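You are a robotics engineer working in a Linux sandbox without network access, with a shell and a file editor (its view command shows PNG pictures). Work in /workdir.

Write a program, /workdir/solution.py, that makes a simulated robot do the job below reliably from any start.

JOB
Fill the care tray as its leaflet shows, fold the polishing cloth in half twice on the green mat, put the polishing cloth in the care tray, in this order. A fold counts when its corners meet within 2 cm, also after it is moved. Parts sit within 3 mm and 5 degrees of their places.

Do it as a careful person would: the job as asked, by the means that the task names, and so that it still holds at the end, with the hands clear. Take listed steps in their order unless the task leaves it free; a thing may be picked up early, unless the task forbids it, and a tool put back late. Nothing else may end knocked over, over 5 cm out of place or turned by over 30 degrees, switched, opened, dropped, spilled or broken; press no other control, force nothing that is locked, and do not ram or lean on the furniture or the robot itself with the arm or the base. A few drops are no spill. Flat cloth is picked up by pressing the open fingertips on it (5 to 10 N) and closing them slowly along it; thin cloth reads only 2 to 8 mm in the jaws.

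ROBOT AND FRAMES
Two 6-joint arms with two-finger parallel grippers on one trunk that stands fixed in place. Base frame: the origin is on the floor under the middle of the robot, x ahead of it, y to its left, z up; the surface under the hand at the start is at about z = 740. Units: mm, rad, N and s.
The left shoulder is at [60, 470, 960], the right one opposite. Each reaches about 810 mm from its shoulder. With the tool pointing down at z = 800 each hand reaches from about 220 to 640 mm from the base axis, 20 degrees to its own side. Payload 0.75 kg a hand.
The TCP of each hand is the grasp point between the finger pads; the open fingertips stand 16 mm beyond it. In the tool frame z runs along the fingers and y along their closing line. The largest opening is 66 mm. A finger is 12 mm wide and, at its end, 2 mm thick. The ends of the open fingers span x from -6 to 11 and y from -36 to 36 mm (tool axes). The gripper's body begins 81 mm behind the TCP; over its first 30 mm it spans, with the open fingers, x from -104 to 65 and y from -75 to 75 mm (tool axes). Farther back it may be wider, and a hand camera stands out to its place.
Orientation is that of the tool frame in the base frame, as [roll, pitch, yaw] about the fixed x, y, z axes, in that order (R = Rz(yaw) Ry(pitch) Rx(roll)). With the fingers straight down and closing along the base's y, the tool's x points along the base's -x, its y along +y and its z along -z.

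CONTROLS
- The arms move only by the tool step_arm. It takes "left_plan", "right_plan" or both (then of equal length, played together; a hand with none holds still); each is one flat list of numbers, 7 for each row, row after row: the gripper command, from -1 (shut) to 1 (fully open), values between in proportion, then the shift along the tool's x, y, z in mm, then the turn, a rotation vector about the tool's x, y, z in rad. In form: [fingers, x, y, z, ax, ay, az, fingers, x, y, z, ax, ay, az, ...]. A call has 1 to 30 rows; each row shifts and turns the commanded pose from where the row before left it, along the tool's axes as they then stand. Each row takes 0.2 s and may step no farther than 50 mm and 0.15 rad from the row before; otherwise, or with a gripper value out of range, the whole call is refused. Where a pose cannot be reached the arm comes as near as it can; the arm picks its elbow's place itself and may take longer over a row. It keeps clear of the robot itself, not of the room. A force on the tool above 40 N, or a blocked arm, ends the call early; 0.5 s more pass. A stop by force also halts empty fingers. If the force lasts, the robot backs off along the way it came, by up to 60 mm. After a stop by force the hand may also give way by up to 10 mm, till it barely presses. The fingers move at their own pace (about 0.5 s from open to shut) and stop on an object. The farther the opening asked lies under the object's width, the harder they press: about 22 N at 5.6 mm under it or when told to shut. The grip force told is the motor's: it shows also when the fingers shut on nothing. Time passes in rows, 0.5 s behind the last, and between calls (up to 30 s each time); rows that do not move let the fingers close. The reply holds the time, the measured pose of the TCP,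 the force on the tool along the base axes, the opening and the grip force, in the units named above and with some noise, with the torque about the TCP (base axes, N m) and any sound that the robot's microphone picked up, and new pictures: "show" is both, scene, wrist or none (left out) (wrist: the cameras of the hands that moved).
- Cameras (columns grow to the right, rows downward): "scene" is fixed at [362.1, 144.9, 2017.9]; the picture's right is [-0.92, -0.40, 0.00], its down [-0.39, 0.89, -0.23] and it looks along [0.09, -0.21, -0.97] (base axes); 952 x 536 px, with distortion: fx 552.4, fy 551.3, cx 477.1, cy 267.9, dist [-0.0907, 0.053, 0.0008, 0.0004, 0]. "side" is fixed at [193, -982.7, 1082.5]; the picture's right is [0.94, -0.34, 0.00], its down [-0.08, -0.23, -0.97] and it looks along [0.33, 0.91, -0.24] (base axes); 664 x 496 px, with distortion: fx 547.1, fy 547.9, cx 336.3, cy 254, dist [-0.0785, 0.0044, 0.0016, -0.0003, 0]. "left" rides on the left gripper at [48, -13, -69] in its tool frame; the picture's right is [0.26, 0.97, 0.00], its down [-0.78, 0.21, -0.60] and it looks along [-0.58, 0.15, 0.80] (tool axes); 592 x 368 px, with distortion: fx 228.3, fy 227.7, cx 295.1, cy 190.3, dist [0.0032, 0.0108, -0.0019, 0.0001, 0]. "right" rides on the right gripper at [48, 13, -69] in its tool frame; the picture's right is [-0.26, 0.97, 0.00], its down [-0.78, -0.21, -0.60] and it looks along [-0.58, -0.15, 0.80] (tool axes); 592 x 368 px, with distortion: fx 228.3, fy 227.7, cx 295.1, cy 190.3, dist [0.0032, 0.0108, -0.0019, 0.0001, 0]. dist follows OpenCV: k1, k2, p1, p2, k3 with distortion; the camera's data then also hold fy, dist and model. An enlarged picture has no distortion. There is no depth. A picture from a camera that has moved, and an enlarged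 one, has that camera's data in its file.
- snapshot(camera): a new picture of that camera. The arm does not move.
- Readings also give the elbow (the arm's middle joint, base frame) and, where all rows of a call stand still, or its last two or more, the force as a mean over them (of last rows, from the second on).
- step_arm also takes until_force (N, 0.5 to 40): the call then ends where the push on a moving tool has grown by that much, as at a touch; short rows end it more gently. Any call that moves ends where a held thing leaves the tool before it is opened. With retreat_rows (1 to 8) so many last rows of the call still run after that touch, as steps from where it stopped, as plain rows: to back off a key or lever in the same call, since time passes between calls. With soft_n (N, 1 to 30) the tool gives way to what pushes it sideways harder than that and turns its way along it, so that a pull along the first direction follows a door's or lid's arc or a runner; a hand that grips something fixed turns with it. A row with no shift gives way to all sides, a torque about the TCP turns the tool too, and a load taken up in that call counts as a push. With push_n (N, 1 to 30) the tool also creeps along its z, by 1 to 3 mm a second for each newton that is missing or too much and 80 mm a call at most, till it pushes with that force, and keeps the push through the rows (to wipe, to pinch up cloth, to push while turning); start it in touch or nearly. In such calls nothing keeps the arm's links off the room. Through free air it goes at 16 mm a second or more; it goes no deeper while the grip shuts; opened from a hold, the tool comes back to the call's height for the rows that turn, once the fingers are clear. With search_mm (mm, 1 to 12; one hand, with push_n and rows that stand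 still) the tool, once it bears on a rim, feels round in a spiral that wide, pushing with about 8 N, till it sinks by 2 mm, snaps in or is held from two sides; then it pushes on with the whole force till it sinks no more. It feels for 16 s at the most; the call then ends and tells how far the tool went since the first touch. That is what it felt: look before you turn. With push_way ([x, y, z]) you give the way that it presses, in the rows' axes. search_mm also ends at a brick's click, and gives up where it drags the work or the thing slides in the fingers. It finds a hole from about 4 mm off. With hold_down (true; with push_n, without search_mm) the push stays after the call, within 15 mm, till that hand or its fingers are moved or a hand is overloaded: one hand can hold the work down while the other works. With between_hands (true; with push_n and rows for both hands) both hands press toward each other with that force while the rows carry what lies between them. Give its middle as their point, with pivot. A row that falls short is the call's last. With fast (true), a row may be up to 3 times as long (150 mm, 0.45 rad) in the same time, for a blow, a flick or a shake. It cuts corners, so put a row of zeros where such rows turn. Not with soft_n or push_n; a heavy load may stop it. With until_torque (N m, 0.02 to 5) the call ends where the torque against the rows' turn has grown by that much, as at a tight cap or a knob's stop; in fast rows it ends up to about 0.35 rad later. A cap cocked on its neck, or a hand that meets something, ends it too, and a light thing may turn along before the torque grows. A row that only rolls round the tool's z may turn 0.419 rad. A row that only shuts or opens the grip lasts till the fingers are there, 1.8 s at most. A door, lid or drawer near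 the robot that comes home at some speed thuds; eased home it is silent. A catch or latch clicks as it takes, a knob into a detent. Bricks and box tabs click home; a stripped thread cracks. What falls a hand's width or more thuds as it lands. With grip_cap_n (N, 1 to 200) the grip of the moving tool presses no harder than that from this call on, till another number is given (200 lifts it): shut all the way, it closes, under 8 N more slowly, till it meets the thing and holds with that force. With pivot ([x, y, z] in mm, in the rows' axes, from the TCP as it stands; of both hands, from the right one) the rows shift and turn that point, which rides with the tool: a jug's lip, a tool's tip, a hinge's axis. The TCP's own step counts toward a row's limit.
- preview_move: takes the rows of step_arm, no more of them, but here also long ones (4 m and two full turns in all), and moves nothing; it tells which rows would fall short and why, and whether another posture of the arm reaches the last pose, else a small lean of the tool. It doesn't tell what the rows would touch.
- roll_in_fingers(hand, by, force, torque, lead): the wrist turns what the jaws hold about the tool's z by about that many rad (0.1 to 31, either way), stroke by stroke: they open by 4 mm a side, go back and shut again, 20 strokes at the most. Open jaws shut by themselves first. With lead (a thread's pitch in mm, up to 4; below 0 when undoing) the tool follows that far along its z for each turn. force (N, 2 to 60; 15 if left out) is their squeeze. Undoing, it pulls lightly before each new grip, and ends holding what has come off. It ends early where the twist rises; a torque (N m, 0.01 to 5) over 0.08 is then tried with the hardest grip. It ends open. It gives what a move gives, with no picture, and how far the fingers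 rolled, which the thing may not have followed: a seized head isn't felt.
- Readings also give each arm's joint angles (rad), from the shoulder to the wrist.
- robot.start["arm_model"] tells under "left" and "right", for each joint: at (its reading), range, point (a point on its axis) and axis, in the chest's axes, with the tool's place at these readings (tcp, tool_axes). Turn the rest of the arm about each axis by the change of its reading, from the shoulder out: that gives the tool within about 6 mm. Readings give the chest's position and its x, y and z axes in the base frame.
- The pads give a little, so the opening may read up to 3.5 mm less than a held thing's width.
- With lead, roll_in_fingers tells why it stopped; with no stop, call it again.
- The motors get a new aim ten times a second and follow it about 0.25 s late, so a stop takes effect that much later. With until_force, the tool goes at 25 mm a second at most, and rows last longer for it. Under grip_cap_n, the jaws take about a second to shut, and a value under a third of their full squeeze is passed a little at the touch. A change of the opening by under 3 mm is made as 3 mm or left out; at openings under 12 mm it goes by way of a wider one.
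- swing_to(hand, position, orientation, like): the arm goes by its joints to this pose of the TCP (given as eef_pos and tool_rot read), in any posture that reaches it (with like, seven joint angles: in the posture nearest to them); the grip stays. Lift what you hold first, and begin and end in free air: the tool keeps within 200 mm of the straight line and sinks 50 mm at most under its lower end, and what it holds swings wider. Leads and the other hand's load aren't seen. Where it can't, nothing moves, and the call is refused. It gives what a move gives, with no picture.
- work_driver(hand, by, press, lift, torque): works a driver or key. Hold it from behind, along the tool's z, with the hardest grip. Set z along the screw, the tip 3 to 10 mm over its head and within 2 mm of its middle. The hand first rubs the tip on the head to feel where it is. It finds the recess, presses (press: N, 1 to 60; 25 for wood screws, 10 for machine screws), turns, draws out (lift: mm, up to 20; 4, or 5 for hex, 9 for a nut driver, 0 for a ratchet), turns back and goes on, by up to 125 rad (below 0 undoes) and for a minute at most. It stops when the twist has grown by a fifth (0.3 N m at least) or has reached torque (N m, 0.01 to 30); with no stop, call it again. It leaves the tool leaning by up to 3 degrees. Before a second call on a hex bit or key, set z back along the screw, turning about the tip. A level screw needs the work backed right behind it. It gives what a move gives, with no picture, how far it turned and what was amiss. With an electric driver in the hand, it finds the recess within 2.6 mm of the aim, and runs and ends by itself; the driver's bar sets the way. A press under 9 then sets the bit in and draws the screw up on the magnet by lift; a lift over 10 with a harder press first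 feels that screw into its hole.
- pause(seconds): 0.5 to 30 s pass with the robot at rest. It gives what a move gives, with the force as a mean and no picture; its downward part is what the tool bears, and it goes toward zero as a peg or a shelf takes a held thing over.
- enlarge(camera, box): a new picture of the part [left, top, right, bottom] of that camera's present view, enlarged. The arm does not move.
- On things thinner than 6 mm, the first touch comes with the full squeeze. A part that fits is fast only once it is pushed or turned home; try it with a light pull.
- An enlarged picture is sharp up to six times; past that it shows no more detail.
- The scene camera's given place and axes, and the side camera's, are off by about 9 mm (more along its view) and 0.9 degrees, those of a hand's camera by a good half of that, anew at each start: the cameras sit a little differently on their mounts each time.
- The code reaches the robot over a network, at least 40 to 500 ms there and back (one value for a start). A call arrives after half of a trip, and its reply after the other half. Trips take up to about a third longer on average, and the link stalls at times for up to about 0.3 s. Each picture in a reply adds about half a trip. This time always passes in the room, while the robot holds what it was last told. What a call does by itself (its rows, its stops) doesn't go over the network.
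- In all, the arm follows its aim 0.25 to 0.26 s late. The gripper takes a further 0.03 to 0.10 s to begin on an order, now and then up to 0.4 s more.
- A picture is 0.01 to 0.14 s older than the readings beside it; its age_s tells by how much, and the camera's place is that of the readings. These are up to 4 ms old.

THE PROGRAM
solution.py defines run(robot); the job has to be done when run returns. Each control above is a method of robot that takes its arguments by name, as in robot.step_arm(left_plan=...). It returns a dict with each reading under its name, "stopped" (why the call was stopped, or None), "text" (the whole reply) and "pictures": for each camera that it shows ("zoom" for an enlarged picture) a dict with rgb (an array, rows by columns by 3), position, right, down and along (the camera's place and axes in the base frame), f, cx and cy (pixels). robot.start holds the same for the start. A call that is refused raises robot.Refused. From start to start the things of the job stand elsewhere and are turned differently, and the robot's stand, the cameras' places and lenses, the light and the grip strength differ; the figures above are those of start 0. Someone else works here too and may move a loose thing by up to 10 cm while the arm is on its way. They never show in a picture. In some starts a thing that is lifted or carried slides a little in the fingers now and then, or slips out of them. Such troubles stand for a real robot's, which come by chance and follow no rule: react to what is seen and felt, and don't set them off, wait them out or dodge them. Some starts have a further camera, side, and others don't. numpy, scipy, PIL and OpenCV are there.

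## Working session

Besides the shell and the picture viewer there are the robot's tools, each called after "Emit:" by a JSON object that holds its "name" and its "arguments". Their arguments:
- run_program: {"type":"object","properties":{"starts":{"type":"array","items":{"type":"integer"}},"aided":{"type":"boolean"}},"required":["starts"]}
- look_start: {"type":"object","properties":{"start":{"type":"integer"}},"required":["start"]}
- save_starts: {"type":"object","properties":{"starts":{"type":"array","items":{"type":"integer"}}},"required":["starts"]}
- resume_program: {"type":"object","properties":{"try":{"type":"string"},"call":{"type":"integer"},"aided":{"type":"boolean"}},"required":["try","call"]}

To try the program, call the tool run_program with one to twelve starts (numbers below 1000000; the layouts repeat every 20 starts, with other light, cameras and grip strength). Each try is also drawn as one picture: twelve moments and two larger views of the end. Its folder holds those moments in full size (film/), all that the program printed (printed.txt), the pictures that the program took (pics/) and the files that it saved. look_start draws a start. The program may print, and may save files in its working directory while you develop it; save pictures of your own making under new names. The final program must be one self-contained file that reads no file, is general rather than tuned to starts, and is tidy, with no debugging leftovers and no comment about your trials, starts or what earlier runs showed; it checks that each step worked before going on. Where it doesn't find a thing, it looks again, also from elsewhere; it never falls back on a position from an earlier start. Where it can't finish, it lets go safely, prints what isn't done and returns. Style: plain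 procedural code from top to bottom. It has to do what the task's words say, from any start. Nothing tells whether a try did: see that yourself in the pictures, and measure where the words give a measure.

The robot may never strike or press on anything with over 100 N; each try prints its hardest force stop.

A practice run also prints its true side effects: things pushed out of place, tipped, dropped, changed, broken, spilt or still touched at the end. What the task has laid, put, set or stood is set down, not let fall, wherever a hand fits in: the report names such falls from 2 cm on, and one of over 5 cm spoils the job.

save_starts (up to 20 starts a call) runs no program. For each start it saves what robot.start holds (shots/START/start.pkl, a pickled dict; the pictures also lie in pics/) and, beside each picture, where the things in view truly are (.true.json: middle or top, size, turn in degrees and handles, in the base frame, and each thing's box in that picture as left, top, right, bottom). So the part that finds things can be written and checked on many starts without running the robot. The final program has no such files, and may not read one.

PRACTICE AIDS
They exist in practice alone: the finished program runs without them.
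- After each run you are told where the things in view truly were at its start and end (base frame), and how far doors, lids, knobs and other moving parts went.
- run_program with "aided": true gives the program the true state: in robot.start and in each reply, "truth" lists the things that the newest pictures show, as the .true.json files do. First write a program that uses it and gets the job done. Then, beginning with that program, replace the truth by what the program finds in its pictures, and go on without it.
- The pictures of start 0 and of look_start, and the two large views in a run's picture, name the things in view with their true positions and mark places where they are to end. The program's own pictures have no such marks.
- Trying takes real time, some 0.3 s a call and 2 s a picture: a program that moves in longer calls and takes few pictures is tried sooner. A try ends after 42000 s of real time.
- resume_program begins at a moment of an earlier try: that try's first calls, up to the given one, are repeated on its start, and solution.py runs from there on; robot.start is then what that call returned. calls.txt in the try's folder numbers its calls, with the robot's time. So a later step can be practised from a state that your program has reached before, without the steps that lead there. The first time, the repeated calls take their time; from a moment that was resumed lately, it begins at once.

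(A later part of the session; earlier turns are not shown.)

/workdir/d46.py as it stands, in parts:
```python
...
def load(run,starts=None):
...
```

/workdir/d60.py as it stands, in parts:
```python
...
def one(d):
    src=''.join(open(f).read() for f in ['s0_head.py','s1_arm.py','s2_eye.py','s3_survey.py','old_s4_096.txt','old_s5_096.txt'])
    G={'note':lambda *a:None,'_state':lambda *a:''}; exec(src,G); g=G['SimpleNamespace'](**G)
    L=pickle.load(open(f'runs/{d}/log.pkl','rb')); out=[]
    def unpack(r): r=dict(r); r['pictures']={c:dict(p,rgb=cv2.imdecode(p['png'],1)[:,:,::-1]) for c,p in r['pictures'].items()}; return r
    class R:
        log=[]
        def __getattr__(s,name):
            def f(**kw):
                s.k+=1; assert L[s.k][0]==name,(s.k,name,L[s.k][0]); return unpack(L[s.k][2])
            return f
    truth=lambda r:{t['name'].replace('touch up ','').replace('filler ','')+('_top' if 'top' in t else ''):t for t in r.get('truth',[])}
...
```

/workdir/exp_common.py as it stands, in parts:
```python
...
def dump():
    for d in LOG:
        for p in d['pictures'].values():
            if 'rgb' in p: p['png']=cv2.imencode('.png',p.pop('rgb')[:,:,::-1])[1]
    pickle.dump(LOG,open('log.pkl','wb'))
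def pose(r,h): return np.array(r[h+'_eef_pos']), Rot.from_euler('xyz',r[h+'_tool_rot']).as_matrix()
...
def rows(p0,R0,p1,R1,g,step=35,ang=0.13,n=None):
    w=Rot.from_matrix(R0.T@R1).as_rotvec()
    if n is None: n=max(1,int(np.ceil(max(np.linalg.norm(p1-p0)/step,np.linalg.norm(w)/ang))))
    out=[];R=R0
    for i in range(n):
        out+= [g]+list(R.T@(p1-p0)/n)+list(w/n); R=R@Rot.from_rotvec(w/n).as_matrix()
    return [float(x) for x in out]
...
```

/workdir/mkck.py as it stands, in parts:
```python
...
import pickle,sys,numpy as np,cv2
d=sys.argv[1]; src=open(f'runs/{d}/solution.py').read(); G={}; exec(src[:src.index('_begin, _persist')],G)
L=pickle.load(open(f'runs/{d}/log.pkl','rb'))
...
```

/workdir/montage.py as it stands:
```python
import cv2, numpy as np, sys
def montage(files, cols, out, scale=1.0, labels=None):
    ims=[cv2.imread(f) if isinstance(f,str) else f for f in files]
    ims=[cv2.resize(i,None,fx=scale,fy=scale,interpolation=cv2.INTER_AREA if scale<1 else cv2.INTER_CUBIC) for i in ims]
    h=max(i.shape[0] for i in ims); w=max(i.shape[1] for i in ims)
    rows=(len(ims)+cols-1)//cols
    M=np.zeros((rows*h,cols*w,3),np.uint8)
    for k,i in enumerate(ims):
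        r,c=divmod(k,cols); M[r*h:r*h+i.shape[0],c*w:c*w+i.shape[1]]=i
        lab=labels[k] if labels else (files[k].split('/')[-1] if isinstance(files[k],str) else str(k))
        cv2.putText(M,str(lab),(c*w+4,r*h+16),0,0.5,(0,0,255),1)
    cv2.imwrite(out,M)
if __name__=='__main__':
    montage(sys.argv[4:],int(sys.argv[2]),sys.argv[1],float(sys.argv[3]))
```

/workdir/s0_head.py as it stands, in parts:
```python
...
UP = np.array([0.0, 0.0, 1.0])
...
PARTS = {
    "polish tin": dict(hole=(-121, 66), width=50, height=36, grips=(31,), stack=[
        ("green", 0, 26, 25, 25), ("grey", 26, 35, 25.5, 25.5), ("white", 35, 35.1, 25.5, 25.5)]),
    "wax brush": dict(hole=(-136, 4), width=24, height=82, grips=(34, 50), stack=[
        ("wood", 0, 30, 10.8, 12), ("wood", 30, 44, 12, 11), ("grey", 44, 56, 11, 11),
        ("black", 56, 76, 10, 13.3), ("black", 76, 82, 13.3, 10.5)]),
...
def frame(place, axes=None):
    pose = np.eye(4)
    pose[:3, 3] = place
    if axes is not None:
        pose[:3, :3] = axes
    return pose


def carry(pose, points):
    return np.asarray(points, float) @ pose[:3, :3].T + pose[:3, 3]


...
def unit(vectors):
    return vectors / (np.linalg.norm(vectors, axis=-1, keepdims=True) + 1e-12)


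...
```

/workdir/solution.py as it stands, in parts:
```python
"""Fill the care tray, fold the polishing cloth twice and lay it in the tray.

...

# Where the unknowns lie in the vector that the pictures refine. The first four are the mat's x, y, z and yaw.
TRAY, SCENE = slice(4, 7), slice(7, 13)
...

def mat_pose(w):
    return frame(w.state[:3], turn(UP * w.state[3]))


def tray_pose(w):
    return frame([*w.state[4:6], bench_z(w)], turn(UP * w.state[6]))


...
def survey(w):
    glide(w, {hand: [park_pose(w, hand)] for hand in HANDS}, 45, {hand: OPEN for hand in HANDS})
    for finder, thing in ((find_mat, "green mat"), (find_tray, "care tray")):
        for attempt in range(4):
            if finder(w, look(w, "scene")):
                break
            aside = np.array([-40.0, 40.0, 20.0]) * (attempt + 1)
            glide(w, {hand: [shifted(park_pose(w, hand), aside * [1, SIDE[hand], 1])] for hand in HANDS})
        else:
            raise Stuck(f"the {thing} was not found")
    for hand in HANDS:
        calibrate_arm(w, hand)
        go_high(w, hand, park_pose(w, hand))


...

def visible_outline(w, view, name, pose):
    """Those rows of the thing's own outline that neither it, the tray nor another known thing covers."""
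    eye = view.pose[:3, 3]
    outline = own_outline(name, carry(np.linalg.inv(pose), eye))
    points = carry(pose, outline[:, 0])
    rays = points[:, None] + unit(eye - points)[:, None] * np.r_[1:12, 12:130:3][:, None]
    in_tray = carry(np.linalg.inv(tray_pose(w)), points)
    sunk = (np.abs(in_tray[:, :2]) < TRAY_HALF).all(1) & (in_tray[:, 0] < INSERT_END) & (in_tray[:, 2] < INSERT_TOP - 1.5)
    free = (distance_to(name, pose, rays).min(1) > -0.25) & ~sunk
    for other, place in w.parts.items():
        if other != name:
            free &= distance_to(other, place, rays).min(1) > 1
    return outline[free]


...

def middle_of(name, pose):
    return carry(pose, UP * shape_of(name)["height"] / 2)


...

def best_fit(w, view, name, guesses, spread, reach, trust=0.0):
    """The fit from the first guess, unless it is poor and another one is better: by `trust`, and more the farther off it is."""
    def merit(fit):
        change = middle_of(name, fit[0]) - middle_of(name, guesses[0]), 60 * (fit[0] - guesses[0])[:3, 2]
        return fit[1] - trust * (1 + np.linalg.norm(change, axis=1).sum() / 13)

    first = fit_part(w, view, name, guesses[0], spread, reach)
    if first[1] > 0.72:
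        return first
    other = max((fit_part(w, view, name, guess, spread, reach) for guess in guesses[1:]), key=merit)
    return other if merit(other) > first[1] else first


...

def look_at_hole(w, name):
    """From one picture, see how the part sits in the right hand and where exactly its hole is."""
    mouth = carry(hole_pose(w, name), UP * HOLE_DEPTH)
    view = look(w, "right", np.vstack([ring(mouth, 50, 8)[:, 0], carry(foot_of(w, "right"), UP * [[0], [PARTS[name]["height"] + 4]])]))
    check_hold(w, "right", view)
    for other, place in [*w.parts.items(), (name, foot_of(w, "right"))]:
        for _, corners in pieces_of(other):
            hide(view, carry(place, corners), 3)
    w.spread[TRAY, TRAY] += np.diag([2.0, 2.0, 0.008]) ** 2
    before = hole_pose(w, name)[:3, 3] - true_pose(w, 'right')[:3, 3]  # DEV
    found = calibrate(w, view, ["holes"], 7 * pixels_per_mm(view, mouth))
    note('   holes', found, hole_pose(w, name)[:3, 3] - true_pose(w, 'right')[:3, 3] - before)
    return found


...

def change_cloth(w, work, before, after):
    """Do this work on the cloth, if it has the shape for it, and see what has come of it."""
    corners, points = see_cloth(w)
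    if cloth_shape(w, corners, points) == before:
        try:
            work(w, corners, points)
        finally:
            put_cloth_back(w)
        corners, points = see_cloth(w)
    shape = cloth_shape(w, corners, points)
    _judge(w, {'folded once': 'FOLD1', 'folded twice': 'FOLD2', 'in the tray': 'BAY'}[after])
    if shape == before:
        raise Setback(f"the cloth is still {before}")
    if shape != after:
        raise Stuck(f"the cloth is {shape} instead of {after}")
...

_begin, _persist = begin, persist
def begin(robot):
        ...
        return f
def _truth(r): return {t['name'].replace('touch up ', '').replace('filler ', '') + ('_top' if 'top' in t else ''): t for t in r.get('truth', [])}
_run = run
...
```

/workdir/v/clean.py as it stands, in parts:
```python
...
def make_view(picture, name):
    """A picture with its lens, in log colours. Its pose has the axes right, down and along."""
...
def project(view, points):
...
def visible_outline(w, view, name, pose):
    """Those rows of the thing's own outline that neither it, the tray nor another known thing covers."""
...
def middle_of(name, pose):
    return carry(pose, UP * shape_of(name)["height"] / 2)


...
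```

```bash
cd /workdir && cat > d75.py <<'E'
# d75.py RUN_START a b : replay and draw check_hold fits between calls a and b
import pickle,sys,numpy as np,cv2,os
np.set_printoptions(precision=2,suppress=True,linewidth=200)
d=sys.argv[1]; A,B=int(sys.argv[2]),int(sys.argv[3]); src=open(f'runs/{d}/solution.py').read(); G={}; exec(src[:src.index('_begin, _persist')],G)
L=pickle.load(open(f'runs/{d}/log.pkl','rb'))
def unpack(r):
    r=dict(r); r['pictures']={c:dict(p,rgb=cv2.imdecode(p['png'],1)[:,:,::-1]) for c,p in r['pictures'].items()}; return r
ims=[]
class R:
    Refused=type('Refused',(Exception,),{}); start=unpack(L[0][2]); log=[0]
    def __getattr__(s,n):
        def f(**kw):
            k=len(s.log)
            if k>B:
                while len(ims)%3: ims.append(ims[0]*0)
                cv2.imwrite('v/a.png',np.vstack([np.hstack(ims[i:i+3]) for i in range(0,len(ims),3)])); sys.stdout.flush(); os._exit(0)
            assert L[k][0]==n,(k,n,L[k][0]); s.log.append(0); return unpack(L[k][2])
        return f
for n in ('note','_state','_close','_judge'): G[n]=lambda *a:''
lah=G['look_at_hole']; lk=G['look']; V=[]
G['look']=lambda *a:(V.append(lk(*a)),V[-1])[1]
def look_at_hole(w,name):
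    r=lah(w,name); k=len(w.robot.log)-1
    if k>=A:
        v=V[-1]; im=np.ascontiguousarray(v.rgb[:,:,::-1]); p=G['foot_of'](w,'right')
        for q in G['project'](v,G['carry'](p,G['visible_outline'](w,v,name,p)[:,0])): cv2.circle(im,tuple(int(round(x)) for x in q),1,(0,255,0),-1)
        ims.append(im)
        T={t['name']:t for t in L[k][2].get('truth',[])}; t=[t for n,t in T.items() if n.replace('touch up ','').replace('filler ','')==name]; tr=[t for t in L[k][2]['truth'] if t['name']=='care tray' and 'centre' in t]
        if t and tr: print(k,'est-true middle',G['middle_of'](name,p)-G['tray_pose'](w)[:3,3]-(np.array(t[0]['centre'])-[*tr[0]['centre'][:2],740]),'axis',p[:3,2],{a:b for a,b in t[0].items() if a not in('name','box','centre')})
    return r
G['look_at_hole']=look_at_hole
G['run'](R())
E
python3 d75.py 104_start464 150 195
```

```text
160 est-true middle [3.21 1.09 0.2 ] axis [-0.06 -0.02  1.  ] {'size': [32.0, 32.0, 88.0], 'yaw': 99.0, 'tilt': 0, 'foot_top_z': [784.0, 872.0]}
165 est-true middle [3.91 0.61 0.44] axis [0.05 0.03 1.  ] {'size': [32.0, 32.0, 88.0], 'yaw': 101.0, 'tilt': 7, 'foot_top_z': [782.0, 874.0]}
170 est-true middle [ 4.12  0.26 -0.56] axis [0.03 0.01 1.  ] {'size': [32.0, 32.0, 88.0], 'yaw': 100.0, 'tilt': 5, 'foot_top_z': [784.0, 875.0]}
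175 est-true middle [3.85 0.13 0.06] axis [0.02 0.01 1.  ] {'size': [32.0, 32.0, 88.0], 'yaw': 100.0, 'tilt': 5, 'foot_top_z': [785.0, 875.0]}
180 est-true middle [ 3.9   1.09 -0.5 ] axis [ 0.01 -0.    1.  ] {'size': [32.0, 32.0, 88.0], 'yaw': 100.0, 'tilt': 3, 'foot_top_z': [786.0, 875.0]}
185 est-true middle [ 3.92  0.04 -0.39] axis [0.01 0.01 1.  ] {'size': [32.0, 32.0, 88.0], 'yaw': 100.0, 'tilt': 4, 'foot_top_z': [785.0, 875.0]}
Trying again: the oil bottle did not go into its hole.
```

View /workdir/v/a.png

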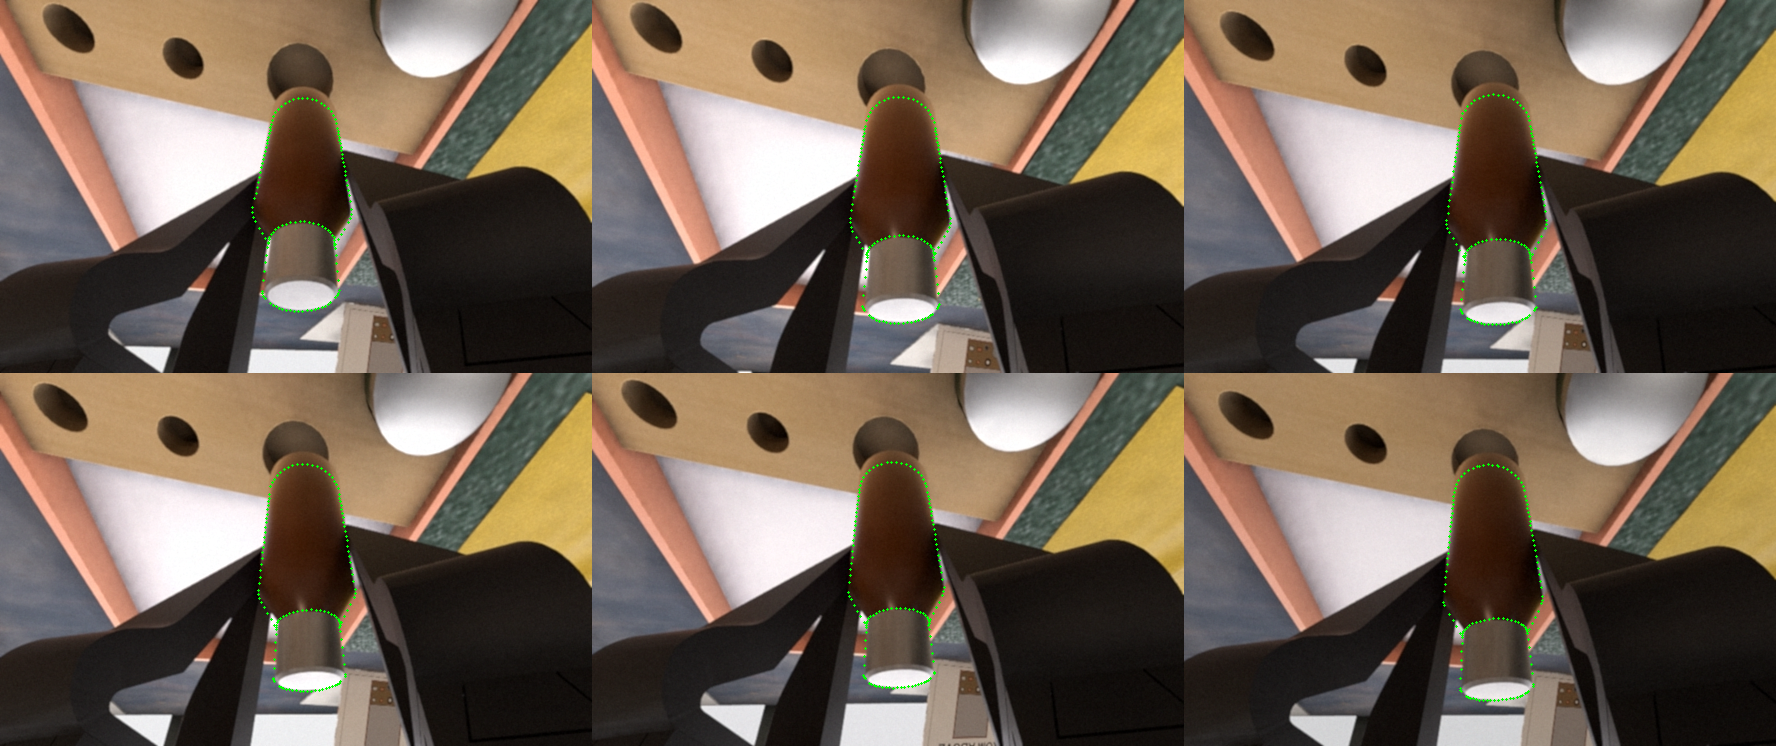

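```bash
cd /workdir && nproc; free -g | head -2; df -h /workdir | tail -1; for d in runs/{096,097,098,104}_*; do [ -f $d/log.pkl ] || continue; echo -n "${d##*/}: "; awk '/ right moved/{n=$1" "$2} /   went/{c[n]++} END{for(k in c) printf "%s=%d ",k,c[k]; print ""}' $d/notes.txt | tr ' ' '\n' | paste -sd' ' | sed -E 's/(polish|wax|oil) //g'; done | cut -c1-150
cat > d76.py <<'E'
# dump all best_fit problems of a run with the truth
import pickle,sys,numpy as np,cv2,os,copy
d=sys.argv[1]; src=open(f'runs/{d}/solution.py').read(); G={}; exec(src[:src.index('_begin, _persist')],G)
L=pickle.load(open(f'runs/{d}/log.pkl','rb')); out=[]
def unpack(r):
    r=dict(r); r['pictures']={c:dict(p,rgb=cv2.imdecode(p['png'],1)[:,:,::-1]) for c,p in r['pictures'].items()}; return r
def done():
    pickle.dump(out,open(f'v/bf_{d}.pkl','wb')); print(d,len(out)); sys.stdout.flush(); os._exit(0)
class R:
    Refused=type('Refused',(Exception,),{}); start=unpack(L[0][2]); log=[0]
    def __getattr__(s,n):
        def f(**kw):
            k=len(s.log)
            if k>=len(L) or L[k][0]!=n: done()
            s.log.append(0); return unpack(L[k][2])
        return f
for n in ('note','_state','_close','_judge','print'): G[n]=lambda *a:''
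G['change_cloth']=lambda *a:done()
bf=G['best_fit']
def best_fit(w,view,name,guesses,spread,reach,*a):
    r=bf(w,view,name,guesses,spread,reach,*a); k=len(w.robot.log)-1
    def last(test):
        for j in range(k,-1,-1):
            for t in L[j][2].get('truth',[]):
                if test(t): return t,j
        return None,None
    t,j=last(lambda t:t['name'].replace('touch up ','').replace('filler ','')==name)
    if j==k:
        tray=last(lambda t:t['name']=='care tray' and 'centre' in t)[0]; mat=last(lambda t:t['name']=='green mat')[0]
        c=np.array(t['centre'],float); near=c[1]<mat['top'][1]-190
        true=G['carry'](G['tray_pose'](w),c-[*tray['centre'][:2],740]) if near else G['carry'](G['mat_pose'](w),c-[*mat['top'][:2],740])
        out.append(dict(run=d,k=k,kind=sys._getframe(1).f_code.co_name,name=name,guesses=guesses,spread=spread,reach=reach,a=a,res=r,true=true,t=t,near=near,state=w.state.copy(),parts=copy.deepcopy(w.parts),
          hand=view.name,pic=list(L[k][2]['pictures'].values())[0],pose=view.pose.copy(),hidden=np.packbits(view.hidden),lens=w.arms[view.name].lens))
    return r
G['best_fit']=best_fit
G['run'](R()); done()
E
ls -d runs/{096,097,098,104}_* | while read d; do [ -f $d/log.pkl ] && echo ${d##*/}; done | OMP_NUM_THREADS=1 OPENBLAS_NUM_THREADS=1 xargs -P 6 -n 1 python3 d76.py | tr '\n' ' '
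```

```text
2
               total        used        free      shared  buff/cache   available
Mem:               3           0           2           0           1           3
/dev/vda        252G   39G   44G  47% /
096_start400: brush=1 white stick=1 beech pen=2 bottle=1 beech stick=1 tin=1 white pen=1 
096_start401: brush=1 white stick=1 beech pen=3 bottle=1 beech stick=1 tin=1 white pen=2 
096_start402: brush=1 white stick=1 beech pen=1 bottle=1 beech stick=2 tin=1 white pen=1 
096_start403: brush=1 white stick=1 beech pen=1 bottle=1 beech stick=1 tin=1 white pen=1 
096_start404: brush=1 white stick=2 beech pen=1 bottle=1 beech stick=1 tin=1 white pen=1 
096_start405: brush=1 white stick=3 beech pen=1 bottle=9 beech stick=1 tin=1 white pen=1 
096_start406: brush=1 white stick=1 beech pen=1 bottle=1 beech stick=1 tin=1 white pen=1 
096_start407: brush=1 bottle=1 tin=1 
096_start408: brush=1 white stick=1 beech pen=1 bottle=1 beech stick=1 tin=1 white pen=1 
096_start409: brush=1 white stick=1 beech pen=1 bottle=1 beech stick=1 tin=1 white pen=3 
096_start410: brush=1 white stick=1 beech pen=1 bottle=1 beech stick=1 tin=1 white pen=2 
096_start411: brush=1 bottle=1 tin=1 
097_start402: brush=1 white stick=2 beech pen=1 bottle=1 beech stick=1 tin=1 white pen=1 
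097_start407: brush=1 white stick=1 beech pen=1 bottle=2 beech stick=1 tin=1 white pen=2 
098_start412: brush=1 white stick=1 beech pen=1 bottle=1 beech stick=1 tin=1 white pen=1 
098_start413: brush=1 white stick=6 beech pen=1 bottle=2 beech stick=2 tin=1 white pen=1 
098_start414: brush=1 white stick=1 beech pen=1 bottle=1 beech stick=4 tin=1 white pen=1 
098_start415: brush=1 white stick=1 beech pen=1 bottle=1 beech stick=1 tin=1 white pen=1 
098_start416: brush=1 white stick=1 beech pen=1 bottle=1 beech stick=1 tin=1 white pen=1 
098_start417: brush=1 white stick=1 beech pen=1 bottle=1 beech stick=1 tin=1 white pen=1 
098_start418: brush=3 white stick=1 beech pen=1 bottle=1 beech stick=1 tin=1 white pen=1 
098_start419: brush=1 white stick=1 beech pen=1 bottle=1 beech stick=1 tin=1 white pen=1 
098_start420: brush=1 white stick=1 beech pen=4 bottle=1 beech stick=2 tin=1 white pen=1 
098_start421: brush=1 white stick=1 beech pen=1 bottle=1 beech stick=1 tin=1 white pen=1 
098_start425: brush=2 white stick=2 beech pen=1 bottle=1 beech stick=1 tin=1 white pen=1 
098_start430: brush=1 white stick=6 beech pen=1 bottle=1 beech stick=1 tin=1 white pen=1 
104_start460: 
104_start461: brush=1 white stick=1 beech pen=1 bottle=1 beech stick=1 tin=1 white pen=1 
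104_start462: brush=1 white stick=1 beech pen=1 bottle=1 beech stick=1 tin=1 white pen=1 
104_start463: brush=1 white stick=1 beech pen=1 bottle=1 beech stick=1 tin=1 white pen=1 
104_start464: brush=1 white stick=1 beech pen=1 bottle=13 beech stick=1 tin=2 white pen=1 
104_start465: brush=1 tin=1 
104_start466: brush=1 white stick=1 beech pen=1 bottle=1 beech stick=1 tin=2 white pen=1 
104_start468: brush=1 white stick=1 beech pen=1 bottle=1 beech stick=1 tin=1 white pen=1 
104_start469: brush=1 white stick=1 beech pen=1 bottle=1 beech stick=1 tin=1 white pen=1 
104_start470: brush=1 white stick=2 beech pen=1 bottle=1 beech stick=2 tin=1 white pen=1 
104_start473: brush=1 white stick=1 beech pen=1 bottle=1 beech stick=1 tin=1 white pen=1 
104_start474: brush=1 white stick=1 beech pen=1 bottle=1 beech stick=3 tin=1 white pen=1 
096_start404 43 096_start403 42 096_start400 43 096_start402 43 096_start401 47 096_start405 62 096_start406 43 096_start407 18 096_start408 42 096_start409 44 096_start410 43 096_start411 18 097_start402 44 098_start412 42 097_start407 46 098_start413 51 098_start414 48 098_start415 42 098_start416 43 098_start417 42 098_start418 44 098_start419 43 098_start420 47 098_start421 43 098_start430 47 098_start425 51 104_start460 0 104_start462 42 104_start461 46 104_start463 43 104_start468 42 104_start466 43 104_start469 44 104_start470 44 104_start465 14 104_start464 59 104_start473 42 104_start474 44 
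```

```bash
cd /workdir
cat > dbf.py <<'E'
import dd2
from dd2 import *
from collections import defaultdict
dd2.note=lambda *a:None
def problems(test=lambda s:True):
    for f in sorted(glob.glob('v/bf_*.pkl')):
        for s in pickle.load(open(f,'rb')):
            if test(s): yield s
def setup(s):
    w=SimpleNamespace(state=s['state'],parts=s['parts'])
    v=make_view(dict(s['pic'],rgb=cv2.imdecode(s['pic']['png'],1)[:,:,::-1]),s['hand']); v.pose=s['pose'].copy()
    v.hidden=np.unpackbits(s['hidden'])[:v.hidden.size].reshape(v.hidden.shape)>0
    return w,v
def err(s,pose):
    "error of the middle: along the camera's level viewing direction, across, up"
    e=middle_of(s['name'],pose)-s['true']; a=unit((s['true']-s['pose'][:3,3])*[1,1,0]); return np.array([e@a,e@np.cross(UP,a),e[2]])
def table(rows):
    D=defaultdict(list)
    for s,e in rows: D[(s['name'],s['kind'],s['hand'],bool(s['near']))].append(e)
    for k in sorted(D):
        e=np.array(D[k]); print(k,len(e),*[np.percentile(e[:,i],[0,10,50,90,100]).round(1) for i in range(3)])
E
cat > d77.py <<'E'
from dbf import *
table([(s,err(s,s['res'][0])) for s in problems()])
E
python3 d77.py
```

```text
('beech pen', 'check_hold', 'left', False) 34 [-3.3 -2.3  0.3  1.4  1.7] [-0.7 -0.5  0.2  0.8  1.3] [-2.8 -0.6  1.1  2.4  5.9]
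('beech pen', 'check_hold', 'right', True) 74 [-2.6 -0.1  1.1  2.1  4.1] [-1.2 -0.6 -0.1  0.6  2.3] [-2.8 -1.1  0.2  1.1  2.6]
('beech pen', 'is_seated', 'right', True) 34 [0.1 0.6 1.  1.6 1.9] [-1.2 -1.  -0.2  0.2  1.1] [-1.1 -0.8 -0.3 -0.1  0.1]
('beech pen', 'take', 'left', False) 34 [-3.  -2.1  0.6  1.6  1.9] [-0.5 -0.1  0.3  0.6  1.1] [-0.6 -0.3 -0.1  3.6  4.5]
('beech pen', 'take', 'right', False) 36 [-2.3 -0.4  0.4  1.7  2.9] [-0.6 -0.5  0.1  0.8  1. ] [-0.9 -0.6 -0.1  1.   2.7]
('beech stick', 'check_hold', 'left', False) 34 [-0.6  0.5  1.3  2.3  2.4] [-1.2 -0.6  0.2  0.6  0.9] [-2.2 -1.5  0.2  1.   2.2]
('beech stick', 'check_hold', 'right', True) 78 [-0.8 -0.1  0.9  2.3  3.3] [-1.6 -1.  -0.3  0.6  4.3] [-22.5  -4.9  -0.5   0.6   1.6]
('beech stick', 'is_seated', 'right', True) 34 [-13.7  -0.7   0.2   1.1   1.8] [-2.9 -1.2 -0.5  0.1  1.2] [-2.5 -1.3 -0.7  0.1  8. ]
('beech stick', 'take', 'left', False) 34 [-0.6 -0.1  1.2  2.7  3.3] [-1.6 -0.6  0.2  0.7  1.4] [-1.8 -1.1 -0.2  1.   3.7]
('beech stick', 'take', 'right', False) 34 [-1.3 -0.7  0.4  1.8  2.4] [-1.5 -0.4  0.2  0.8  1.5] [-1.1 -0.2  0.5  1.1  1.4]
('oil bottle', 'check_hold', 'left', False) 37 [-1.  -0.6  0.2  1.7  2.8] [-0.5 -0.3  0.3  0.9  1.4] [-0.5  0.3  1.1  1.6  2. ]
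('oil bottle', 'check_hold', 'right', False) 5 [-0.6  0.3  2.7  3.8  3.9] [-0.8 -0.6 -0.3  0.7  1.3] [-0.4 -0.3  1.   2.2  2.2]
('oil bottle', 'check_hold', 'right', True) 95 [-3.1 -0.1  1.2  3.9  4.9] [-1.1 -0.9 -0.1  0.7  1.6] [-7.2 -1.5  0.1  1.8  8.1]
('oil bottle', 'is_seated', 'right', True) 38 [-0.8  0.2  1.3  1.7  2. ] [-1.1 -0.8 -0.4  0.4  0.9] [-0.7 -0.2  0.3  1.6  2.1]
('oil bottle', 'take', 'left', False) 39 [-0.2  0.   1.2  1.8  2.9] [-0.9 -0.4  0.3  0.8  1.3] [-1.6 -0.8 -0.2  0.4  1.3]
('oil bottle', 'take', 'right', False) 43 [-0.9 -0.5  0.3  1.8  2.5] [-0.8 -0.5  0.1  0.6  0.9] [-1.4 -0.1  0.5  1.2  1.9]
('polish tin', 'check_hold', 'left', False) 37 [-0.6 -0.1  1.1  2.1  2.9] [-0.8 -0.3  0.2  0.8  1. ] [-2.9 -1.6 -0.7  0.5  1.2]
('polish tin', 'check_hold', 'right', True) 76 [-1.2  0.   0.9  2.2  4.8] [-2.  -1.  -0.4  0.7  2.1] [-3.9 -1.5 -0.6  0.3  1.2]
('polish tin', 'is_seated', 'right', True) 37 [-1.2 -0.1  0.6  1.2  1.9] [-1.3 -1.  -0.5 -0.1  0.4] [-1.7 -1.4 -1.  -0.5  0. ]
('polish tin', 'take', 'left', False) 42 [-13.2  -0.9   1.4   2.5   3.6] [-64.3  -0.7   0.5   1.    1.7] [-2.5 -1.4 -0.8  0.8  3.7]
('polish tin', 'take', 'right', False) 40 [-1.8 -0.5  0.5  1.9  2.9] [-1.3 -0.9 -0.2  0.5  1. ] [-1.4 -1.1 -0.4  0.8  1.3]
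('wax brush', 'check_hold', 'left', False) 37 [-1.9  0.1  0.8  2.   3. ] [-1.1 -0.5  0.3  0.9  1.6] [-5.4 -0.1  1.   2.5  3.4]
('wax brush', 'check_hold', 'right', True) 78 [-3.7  0.2  1.   2.   4. ] [-1.1 -0.8  0.1  0.9  3.3] [-6.5 -0.6  0.1  1.2  9.8]
('wax brush', 'is_seated', 'right', True) 46 [-0.6  0.4  1.   1.8  2.2] [-1.1 -0.4  0.4  0.9  1.2] [-1.2 -0.6  0.   0.6 10.1]
('wax brush', 'take', 'left', False) 37 [-1.1  0.2  1.4  2.   2.7] [-1.4 -0.4  0.2  1.2  1.9] [-0.3 -0.2  0.5  1.4  3.2]
('wax brush', 'take', 'right', False) 37 [-0.7 -0.2  0.4  1.6  2. ] [-1.1 -0.7 -0.2  0.4  1.2] [-0.1  0.2  0.8  1.4  1.8]
('wax brush', 'take', 'right', True) 1 [1. 1. 1. 1. 1.] [3. 3. 3. 3. 3.] [0. 0. 0. 0. 0.]
('white pen', 'check_hold', 'left', False) 34 [-4.1 -0.2  0.7  1.4  1.8] [-1.  -0.2  0.3  0.9  1.4] [-1.7 -0.2  1.2  2.4  4.3]
('white pen', 'check_hold', 'right', True) 73 [-2.9  0.   0.9  2.2  2.9] [-3.3 -1.2 -0.4  0.4  2.9] [-3.2 -1.3  0.1  1.   2.1]
('white pen', 'is_seated', 'right', True) 36 [-1.   0.1  0.8  1.4  1.6] [-2.  -1.5 -0.6 -0.1  0.7] [-0.8 -0.3 -0.   0.2  3.9]
('white pen', 'take', 'left', False) 34 [-3.4 -0.5  0.8  1.6  1.7] [-0.6 -0.2  0.3  0.6  1. ] [-1.  -0.5 -0.1  2.3  4.2]
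('white pen', 'take', 'right', False) 35 [-0.5 -0.1  0.6  1.6  2.7] [-0.7 -0.4  0.3  0.7  0.9] [-1.  -0.6  0.1  0.8  3.2]
('white stick', 'check_hold', 'left', False) 34 [-0.1  0.7  1.5  2.2  2.6] [-1.1 -0.6  0.1  0.8  1.4] [-2.5 -1.2  0.3  1.4  2.5]
('white stick', 'check_hold', 'right', True) 84 [-2.9 -0.9  0.8  1.6  2.7] [-1.6 -1.1 -0.5  0.6  3.9] [-4.  -1.5 -0.4  1.1  4.8]
('white stick', 'is_seated', 'right', True) 35 [-2.1 -1.1  0.2  1.5  1.8] [-1.7 -1.1 -0.6  0.5  1.6] [-2.6 -1.1 -0.2  0.6 15.4]
('white stick', 'take', 'left', False) 34 [-0.1  0.3  1.5  2.8  3.3] [-1.  -0.4  0.1  0.8  1. ] [-1.1 -0.9 -0.2  0.8  2.2]
('white stick', 'take', 'right', False) 34 [-1.2 -0.3  0.3  1.1  1.7] [-1.1 -0.5  0.   1.   1.6] [-1.4 -0.2  0.4  1.4  2.7]
```

```bash
cd /workdir && cat > d78.py <<'E'
from dbf import *
oo=dd2.own_outline
def nofoot(name,eye):
    o=oo(name,eye); return o[(o[:,0,2]>3.5)|(np.abs(o[:,1,2])>0.5)]
P=list(problems(lambda s:s['name']=='oil bottle' and s['kind']!='is_seated' and s['t'].get('tilt',0)<30))
res={}
for tag,f in (('old',oo),('nofoot',nofoot)):
    dd2.own_outline=f; rows=[]
    for s in P:
        w,v=setup(s); p,e=best_fit(w,v,s['name'],s['guesses'],s['spread'],s['reach'],*s['a']); rows.append((s,err(s,p))); res.setdefault(id(s),[]).append((p,e))
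    print(tag); table(rows)
last=None
for s in P:
    if s['kind']=='check_hold' and s['near'] and last=='take':
        a=unit((s['true']-s['pose'][:3,3])*[1,1,0]); (p,e),(q,f)=res[id(s)]; g=s['guesses'][0]
        print(s['run'],s['k'],'tilt true',s['t']['tilt'],'guess/old/new',[round(np.degrees(x[:3,2]@a),1) for x in (g,p,q)],'mid',[round(err(s,x)[0],1) for x in (g,p,q)],'foot new-old',round((q-p)[:3,3]@a,1),round(e,2),round(f,2))
    last=s['kind']
E
python3 d78.py | sed 's/np.float64//g'
```

```text
old
('oil bottle', 'check_hold', 'left', False) 37 [-1.  -0.6  0.2  1.7  2.8] [-0.5 -0.3  0.3  0.9  1.4] [-0.5  0.3  1.1  1.6  2. ]
('oil bottle', 'check_hold', 'right', False) 4 [1.6 1.9 3.1 3.8 3.9] [-0.8 -0.6 -0.2  0.8  1.3] [-0.4 -0.3  0.4  1.9  2.2]
('oil bottle', 'check_hold', 'right', True) 95 [-3.1 -0.1  1.2  3.9  4.9] [-1.1 -0.9 -0.1  0.7  1.6] [-7.2 -1.5  0.1  1.8  8.1]
('oil bottle', 'take', 'left', False) 37 [-0.2  0.   1.2  1.8  2.9] [-0.9 -0.4  0.2  0.8  1.3] [-1.6 -0.7 -0.2  0.4  1.3]
('oil bottle', 'take', 'right', False) 41 [-0.9 -0.5  0.3  1.8  2.5] [-0.8 -0.5  0.1  0.6  0.9] [-0.4  0.   0.5  1.2  1.9]
nofoot
('oil bottle', 'check_hold', 'left', False) 37 [-1.  -0.1  0.9  2.2  2.9] [-0.8 -0.3  0.1  0.8  1.4] [-0.7  0.   1.   1.5  2.1]
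('oil bottle', 'check_hold', 'right', False) 4 [1.7 2.  3.2 3.6 3.6] [-1.  -0.8 -0.2  0.9  1.4] [-0.4 -0.3  0.4  1.9  2.3]
('oil bottle', 'check_hold', 'right', True) 95 [-3.1  0.1  1.3  4.1  5.1] [-1.1 -0.8 -0.1  0.8  2. ] [-10.8  -5.1   0.1   1.3   4. ]
('oil bottle', 'take', 'left', False) 37 [0.3 0.5 1.7 2.7 3.7] [-1.1 -0.4  0.3  0.9  1.3] [-1.7 -0.6 -0.2  0.5  1.4]
('oil bottle', 'take', 'right', False) 41 [-1.  -0.   0.6  2.1  2.7] [-0.8 -0.5  0.1  0.6  0.8] [-0.4  0.1  0.6  1.3  1.8]
096_start400 132 tilt true 1 guess/old/new [(0.3), (0.1), (-1.1)] mid [(1.8), (2.0), (2.0)] foot new-old 0.9 0.97 0.52
096_start401 132 tilt true 1 guess/old/new [(-0.1), (1.8), (0.2)] mid [(2.4), (2.6), (2.7)] foot new-old 1.4 0.77 0.72
096_start402 134 tilt true 1 guess/old/new [(-0.2), (-0.4), (-1.1)] mid [(1.0), (1.3), (1.3)] foot new-old 0.6 0.8 0.68
096_start403 131 tilt true 1 guess/old/new [(-0.1), (0.3), (1.3)] mid [(3.0), (3.1), (3.3)] foot new-old -0.5 0.93 0.8
096_start404 132 tilt true 2 guess/old/new [(-0.6), (-0.8), (-1.5)] mid [(-0.3), (0.0), (0.1)] foot new-old 0.6 0.96 1.0
096_start405 131 tilt true 1 guess/old/new [(-0.3), (-8.6), (-2.4)] mid [(2.1), (2.2), (2.1)] foot new-old -5.0 0.67 0.48
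096_start405 265 tilt true 2 guess/old/new [(-0.5), (-1.0), (-2.8)] mid [(1.5), (1.5), (1.4)] foot new-old 1.3 0.68 0.44
096_start406 130 tilt true 1 guess/old/new [(-0.2), (-0.9), (-8.0)] mid [(1.5), (1.8), (1.4)] foot new-old 5.1 0.9 0.68
096_start407 142 tilt true 1 guess/old/new [(-0.1), (0.4), (-3.0)] mid [(1.2), (1.4), (1.5)] foot new-old 2.8 0.82 0.8
096_start408 130 tilt true 0 guess/old/new [(-0.0), (1.1), (-0.1)] mid [(1.7), (1.9), (2.1)] foot new-old 1.1 0.9 0.92
096_start409 132 tilt true 1 guess/old/new [(-0.4), (1.0), (-0.5)] mid [(0.7), (0.8), (0.9)] foot new-old 1.3 1.0 0.88
096_start410 135 tilt true 1 guess/old/new [(-0.2), (-0.7), (-2.6)] mid [(-3.1), (-3.1), (-3.1)] foot new-old 1.5 0.83 0.74
096_start411 139 tilt true 1 guess/old/new [(-0.8), (-0.8), (-0.6)] mid [(0.1), (0.3), (0.5)] foot new-old 0.0 0.74 0.76
097_start402 133 tilt true 1 guess/old/new [(-0.2), (-0.4), (-1.1)] mid [(0.7), (0.4), (1.0)] foot new-old 1.2 0.82 0.82
097_start407 145 tilt true 0 guess/old/new [(-0.3), (0.5), (-2.0)] mid [(2.0), (1.2), (1.8)] foot new-old 2.5 0.79 0.87
098_start412 131 tilt true 1 guess/old/new [(-0.3), (1.3), (0.8)] mid [(2.0), (2.2), (2.2)] foot new-old 0.5 0.77 0.89
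098_start413 145 tilt true 0 guess/old/new [(-0.4), (-1.6), (-1.3)] mid [(3.4), (3.0), (2.9)] foot new-old -0.3 0.78 0.88
098_start414 131 tilt true 1 guess/old/new [(-0.1), (-0.2), (-1.6)] mid [(1.0), (0.3), (1.1)] foot new-old 2.0 0.9 0.88
098_start415 130 tilt true 1 guess/old/new [(-0.0), (-0.1), (-1.0)] mid [(0.7), (-0.0), (0.7)] foot new-old 1.5 0.86 0.86
098_start416 131 tilt true 1 guess/old/new [(0.1), (-0.7), (-0.5)] mid [(2.8), (2.4), (2.2)] foot new-old -0.3 0.79 0.88
098_start417 130 tilt true 0 guess/old/new [(0.2), (0.9), (0.3)] mid [(0.3), (-0.1), (0.5)] foot new-old 1.1 0.93 0.92
098_start418 144 tilt true 1 guess/old/new [(-0.2), (-0.2), (-1.0)] mid [(1.2), (0.7), (1.4)] foot new-old 1.2 0.9 0.89
098_start419 132 tilt true 1 guess/old/new [(-0.2), (-0.1), (-1.6)] mid [(1.4), (0.3), (1.3)] foot new-old 2.2 0.89 0.86
098_start420 129 tilt true 0 guess/old/new [(0.2), (0.6), (-0.4)] mid [(0.9), (0.3), (1.3)] foot new-old 1.7 0.92 0.91
098_start421 131 tilt true 1 guess/old/new [(-0.1), (-0.1), (-1.3)] mid [(1.2), (0.3), (1.1)] foot new-old 1.8 0.89 0.89
098_start425 133 tilt true 1 guess/old/new [(-0.0), (0.4), (-1.1)] mid [(-1.5), (-1.0), (-1.1)] foot new-old 1.0 0.67 0.51
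098_start430 130 tilt true 1 guess/old/new [(-0.2), (-0.6), (-1.4)] mid [(0.6), (0.2), (0.7)] foot new-old 1.1 0.72 0.71
104_start461 139 tilt true 0 guess/old/new [(0.0), (0.6), (-0.7)] mid [(2.3), (1.0), (1.9)] foot new-old 1.9 0.93 0.88
104_start462 130 tilt true 1 guess/old/new [(-0.0), (-0.8), (-1.2)] mid [(2.4), (1.7), (2.0)] foot new-old 0.7 0.78 0.86
104_start463 143 tilt true 0 guess/old/new [(0.2), (0.3), (-0.9)] mid [(1.7), (0.8), (1.8)] foot new-old 2.1 0.8 0.79
104_start464 160 tilt true 0 guess/old/new [(0.1), (-3.3), (-2.8)] mid [(2.8), (2.9), (2.7)] foot new-old -0.6 0.76 0.88
104_start464 206 tilt true 1 guess/old/new [(-0.2), (-4.2), (-5.1)] mid [(5.0), (4.9), (5.1)] foot new-old 0.9 0.62 0.7
104_start464 252 tilt true 0 guess/old/new [(-0.1), (0.2), (-0.8)] mid [(0.8), (0.4), (0.9)] foot new-old 1.3 0.8 0.79
104_start466 139 tilt true 1 guess/old/new [(-0.2), (0.7), (0.3)] mid [(1.7), (2.0), (2.0)] foot new-old 0.4 0.62 0.6
104_start468 132 tilt true 1 guess/old/new [(-0.1), (-0.0), (-0.9)] mid [(1.1), (0.4), (1.1)] foot new-old 1.4 0.84 0.86
104_start469 130 tilt true 1 guess/old/new [(-0.2), (-0.1), (-1.0)] mid [(0.9), (0.1), (0.9)] foot new-old 1.5 0.88 0.88
104_start470 132 tilt true 0 guess/old/new [(-0.6), (0.5), (0.5)] mid [(-0.6), (-0.5), (-0.4)] foot new-old 0.1 0.86 0.79
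104_start473 133 tilt true 1 guess/old/new [(-0.0), (0.6), (-0.8)] mid [(1.6), (0.8), (1.7)] foot new-old 1.9 0.87 0.9
104_start474 132 tilt true 1 guess/old/new [(-0.3), (-0.8), (-1.5)] mid [(0.4), (-0.0), (0.5)] foot new-old 1.1 0.84 0.83
```

```bash
cd /workdir && cat > d79.py <<'E'
from dbf import *
P=list(problems(lambda s:s['kind'] in('take','check_hold')))
P=[s for a,s in zip(P,P[1:]) if a['kind']=='take' and s['kind']=='check_hold' and s['near']]
def loose(s,k):
    sp=s['spread'].copy(); sp[:,0]*=k; return sp
from multiprocessing import Pool
def one(i):
    s=P[i]; w,v=setup(s); a=unit((s['true']-s['pose'][:3,3])*[1,1,0]); R=[(s['guesses'][0],0),s['res']]
    for k in (4,): R.append(best_fit(w,v,s['name'],s['guesses'],loose(s,k),s['reach'],*s['a']))
    return s['name'],s['run'],s['k'],s['t']['tilt'],[round(float(np.degrees(x[:3,2]@a)),1) for x,_ in R],[round(float(err(s,x)[0]),1) for x,_ in R],[round(float(err(s,x)[2]),1) for x,_ in R],round(float((R[2][0]-R[1][0])[:3,3]@a),1),[round(float(e),2) for _,e in R[1:]]
with Pool(2) as p: T=p.map(one,range(len(P)))
for n in PARTS:
    t=[x for x in T if x[0]==n]; print(n,len(t),'tilt sd',np.std([x[4] for x in t],0),'mid mean',np.mean([x[5] for x in t],0),'sd',np.std([x[5] for x in t],0),'z sd',np.std([x[6] for x in t],0),'edges',np.mean([x[8] for x in t],0),'foot change sd',np.std([x[7] for x in t]).round(2))
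    for x in t:
        if abs(x[7])>1.0 or abs(x[4][1])>2.5: print('    ',*x[1:])
E
OMP_NUM_THREADS=1 python3 d79.py
```

```text
polish tin 37 tilt sd [0.3  2.09 0.67] mid mean [1.55 1.61 1.56] sd [0.99 0.99 0.66] z sd [1.48 0.77 0.45] edges [0.85 0.85] foot change sd 1.18
     096_start405 72 1 [-0.2, -12.1, 0.5] [1.8, 4.8, 1.8] [1.3, -3.3, 0.6] -6.9 [0.66, 0.67]
wax brush 38 tilt sd [0.23 0.57 0.54] mid mean [1.3  1.17 0.71] sd [1.09 1.06 1.23] z sd [0.8  0.61 0.73] edges [0.89 0.91] foot change sd 0.42
     096_start411 109 0 [-0.2, 0.8, -0.9] [2.4, 2.3, -0.5] [2.3, -0.1, 2.4] -1.6 [0.76, 0.91]
oil bottle 39 tilt sd [0.23 1.72 1.72] mid mean [1.29 1.04 0.93] sd [1.34 1.35 1.46] z sd [1.31 1.75 1.88] edges [0.83 0.84] foot change sd 0.66
     096_start405 131 1 [-0.3, -8.6, -8.0] [2.1, 2.2, 2.9] [1.4, 7.6, 7.2] 0.1 [0.67, 0.7]
     098_start416 131 1 [0.1, -0.7, 0.6] [2.8, 2.4, 0.4] [-0.5, -0.1, 0.4] -3.0 [0.79, 0.95]
     104_start462 130 1 [-0.0, -0.8, 0.1] [2.4, 1.7, 0.1] [0.4, 0.8, 1.3] -2.3 [0.78, 0.88]
     104_start464 160 0 [0.1, -3.3, -3.3] [2.8, 2.9, 2.7] [1.7, 0.6, 0.8] -0.2 [0.76, 0.75]
     104_start464 206 1 [-0.2, -4.2, -4.3] [5.0, 4.9, 4.5] [2.8, 1.8, 2.0] -0.3 [0.62, 0.63]
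beech pen 34 tilt sd [0.17 0.74 0.81] mid mean [0.77 0.71 0.69] sd [1.04 1.05 1.06] z sd [1.07 0.98 1.17] edges [0.92 0.92] foot change sd 0.29
white pen 34 tilt sd [0.25 0.65 0.63] mid mean [0.99 0.82 0.58] sd [0.98 1.04 1.03] z sd [1.1  0.91 0.94] edges [0.94 0.94] foot change sd 0.16
beech stick 34 tilt sd [0.29 1.16 1.38] mid mean [0.72 0.87 1.36] sd [0.86 0.79 0.66] z sd [1.67 1.84 2.02] edges [0.84 0.83] foot change sd 0.56
     096_start400 224 2 [-0.6, -0.7, -1.9] [1.9, 2.2, 3.5] [-1.5, -1.6, -4.8] 1.9 [0.72, 0.73]
     096_start401 235 1 [-0.7, 1.1, -1.1] [1.6, 1.6, 2.3] [-1.6, -0.7, -3.9] 1.8 [0.83, 0.77]
     096_start402 224 2 [-0.4, -3.8, -4.7] [2.7, 3.0, 2.7] [-1.3, -5.6, -5.7] 0.1 [0.75, 0.75]
     098_start414 223 1 [-0.3, 0.7, -0.0] [-0.1, -0.0, 1.8] [1.1, 0.8, -0.3] 2.2 [0.76, 0.76]
white stick 34 tilt sd [0.25 1.05 1.21] mid mean [0.8  0.72 0.84] sd [0.56 0.65 0.86] z sd [1.37 1.32 1.91] edges [0.79 0.79] foot change sd 0.93
     096_start402 259 1 [-0.3, 1.7, -3.4] [0.3, 0.2, 2.9] [0.9, 1.6, -7.9] 5.3 [0.68, 0.73]
     098_start413 275 1 [-0.4, 2.6, 2.7] [0.1, -0.9, -0.7] [0.5, 0.2, -0.1] 0.1 [0.92, 0.92]
```

```bash
cd /workdir && cat > d80.py <<'E'
from dbf import *
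ims=[]
for run,k in (('104_start464',160),('104_start464',206),('096_start405',131),('104_start464',252)):
    s=[s for s in pickle.load(open(f'v/bf_{run}.pkl','rb')) if s['k']==k][0]; w,v=setup(s); a=unit((s['true']-s['pose'][:3,3])*[1,1,0])
    g=s['guesses'][0]; t=frame(s['true']+a*0.8-UP*44.2)
    c=project(v,middle_of(s['name'],g)); M=np.array([[2.4,0,200-2.4*c[0]],[0,2.4,270-2.4*c[1]]])
    im=cv2.warpAffine(np.clip((v.rgb[:,:,::-1]/255.)**0.7*255,0,255).astype(np.uint8),M,(400,760),flags=cv2.INTER_CUBIC)
    for p,col in ((s['res'][0],(0,255,0)),(t,(255,0,0))):
        for q in project(v,carry(p,visible_outline(w,v,s['name'],p)[:,0])): cv2.circle(im,tuple(int(round(x)) for x in q*2.4+M[:,2]),1,col,-1)
    ims.append(im)
cv2.imwrite('v/a.png',np.hstack(ims))
E
python3 d80.py
```

```text
(no output)
```

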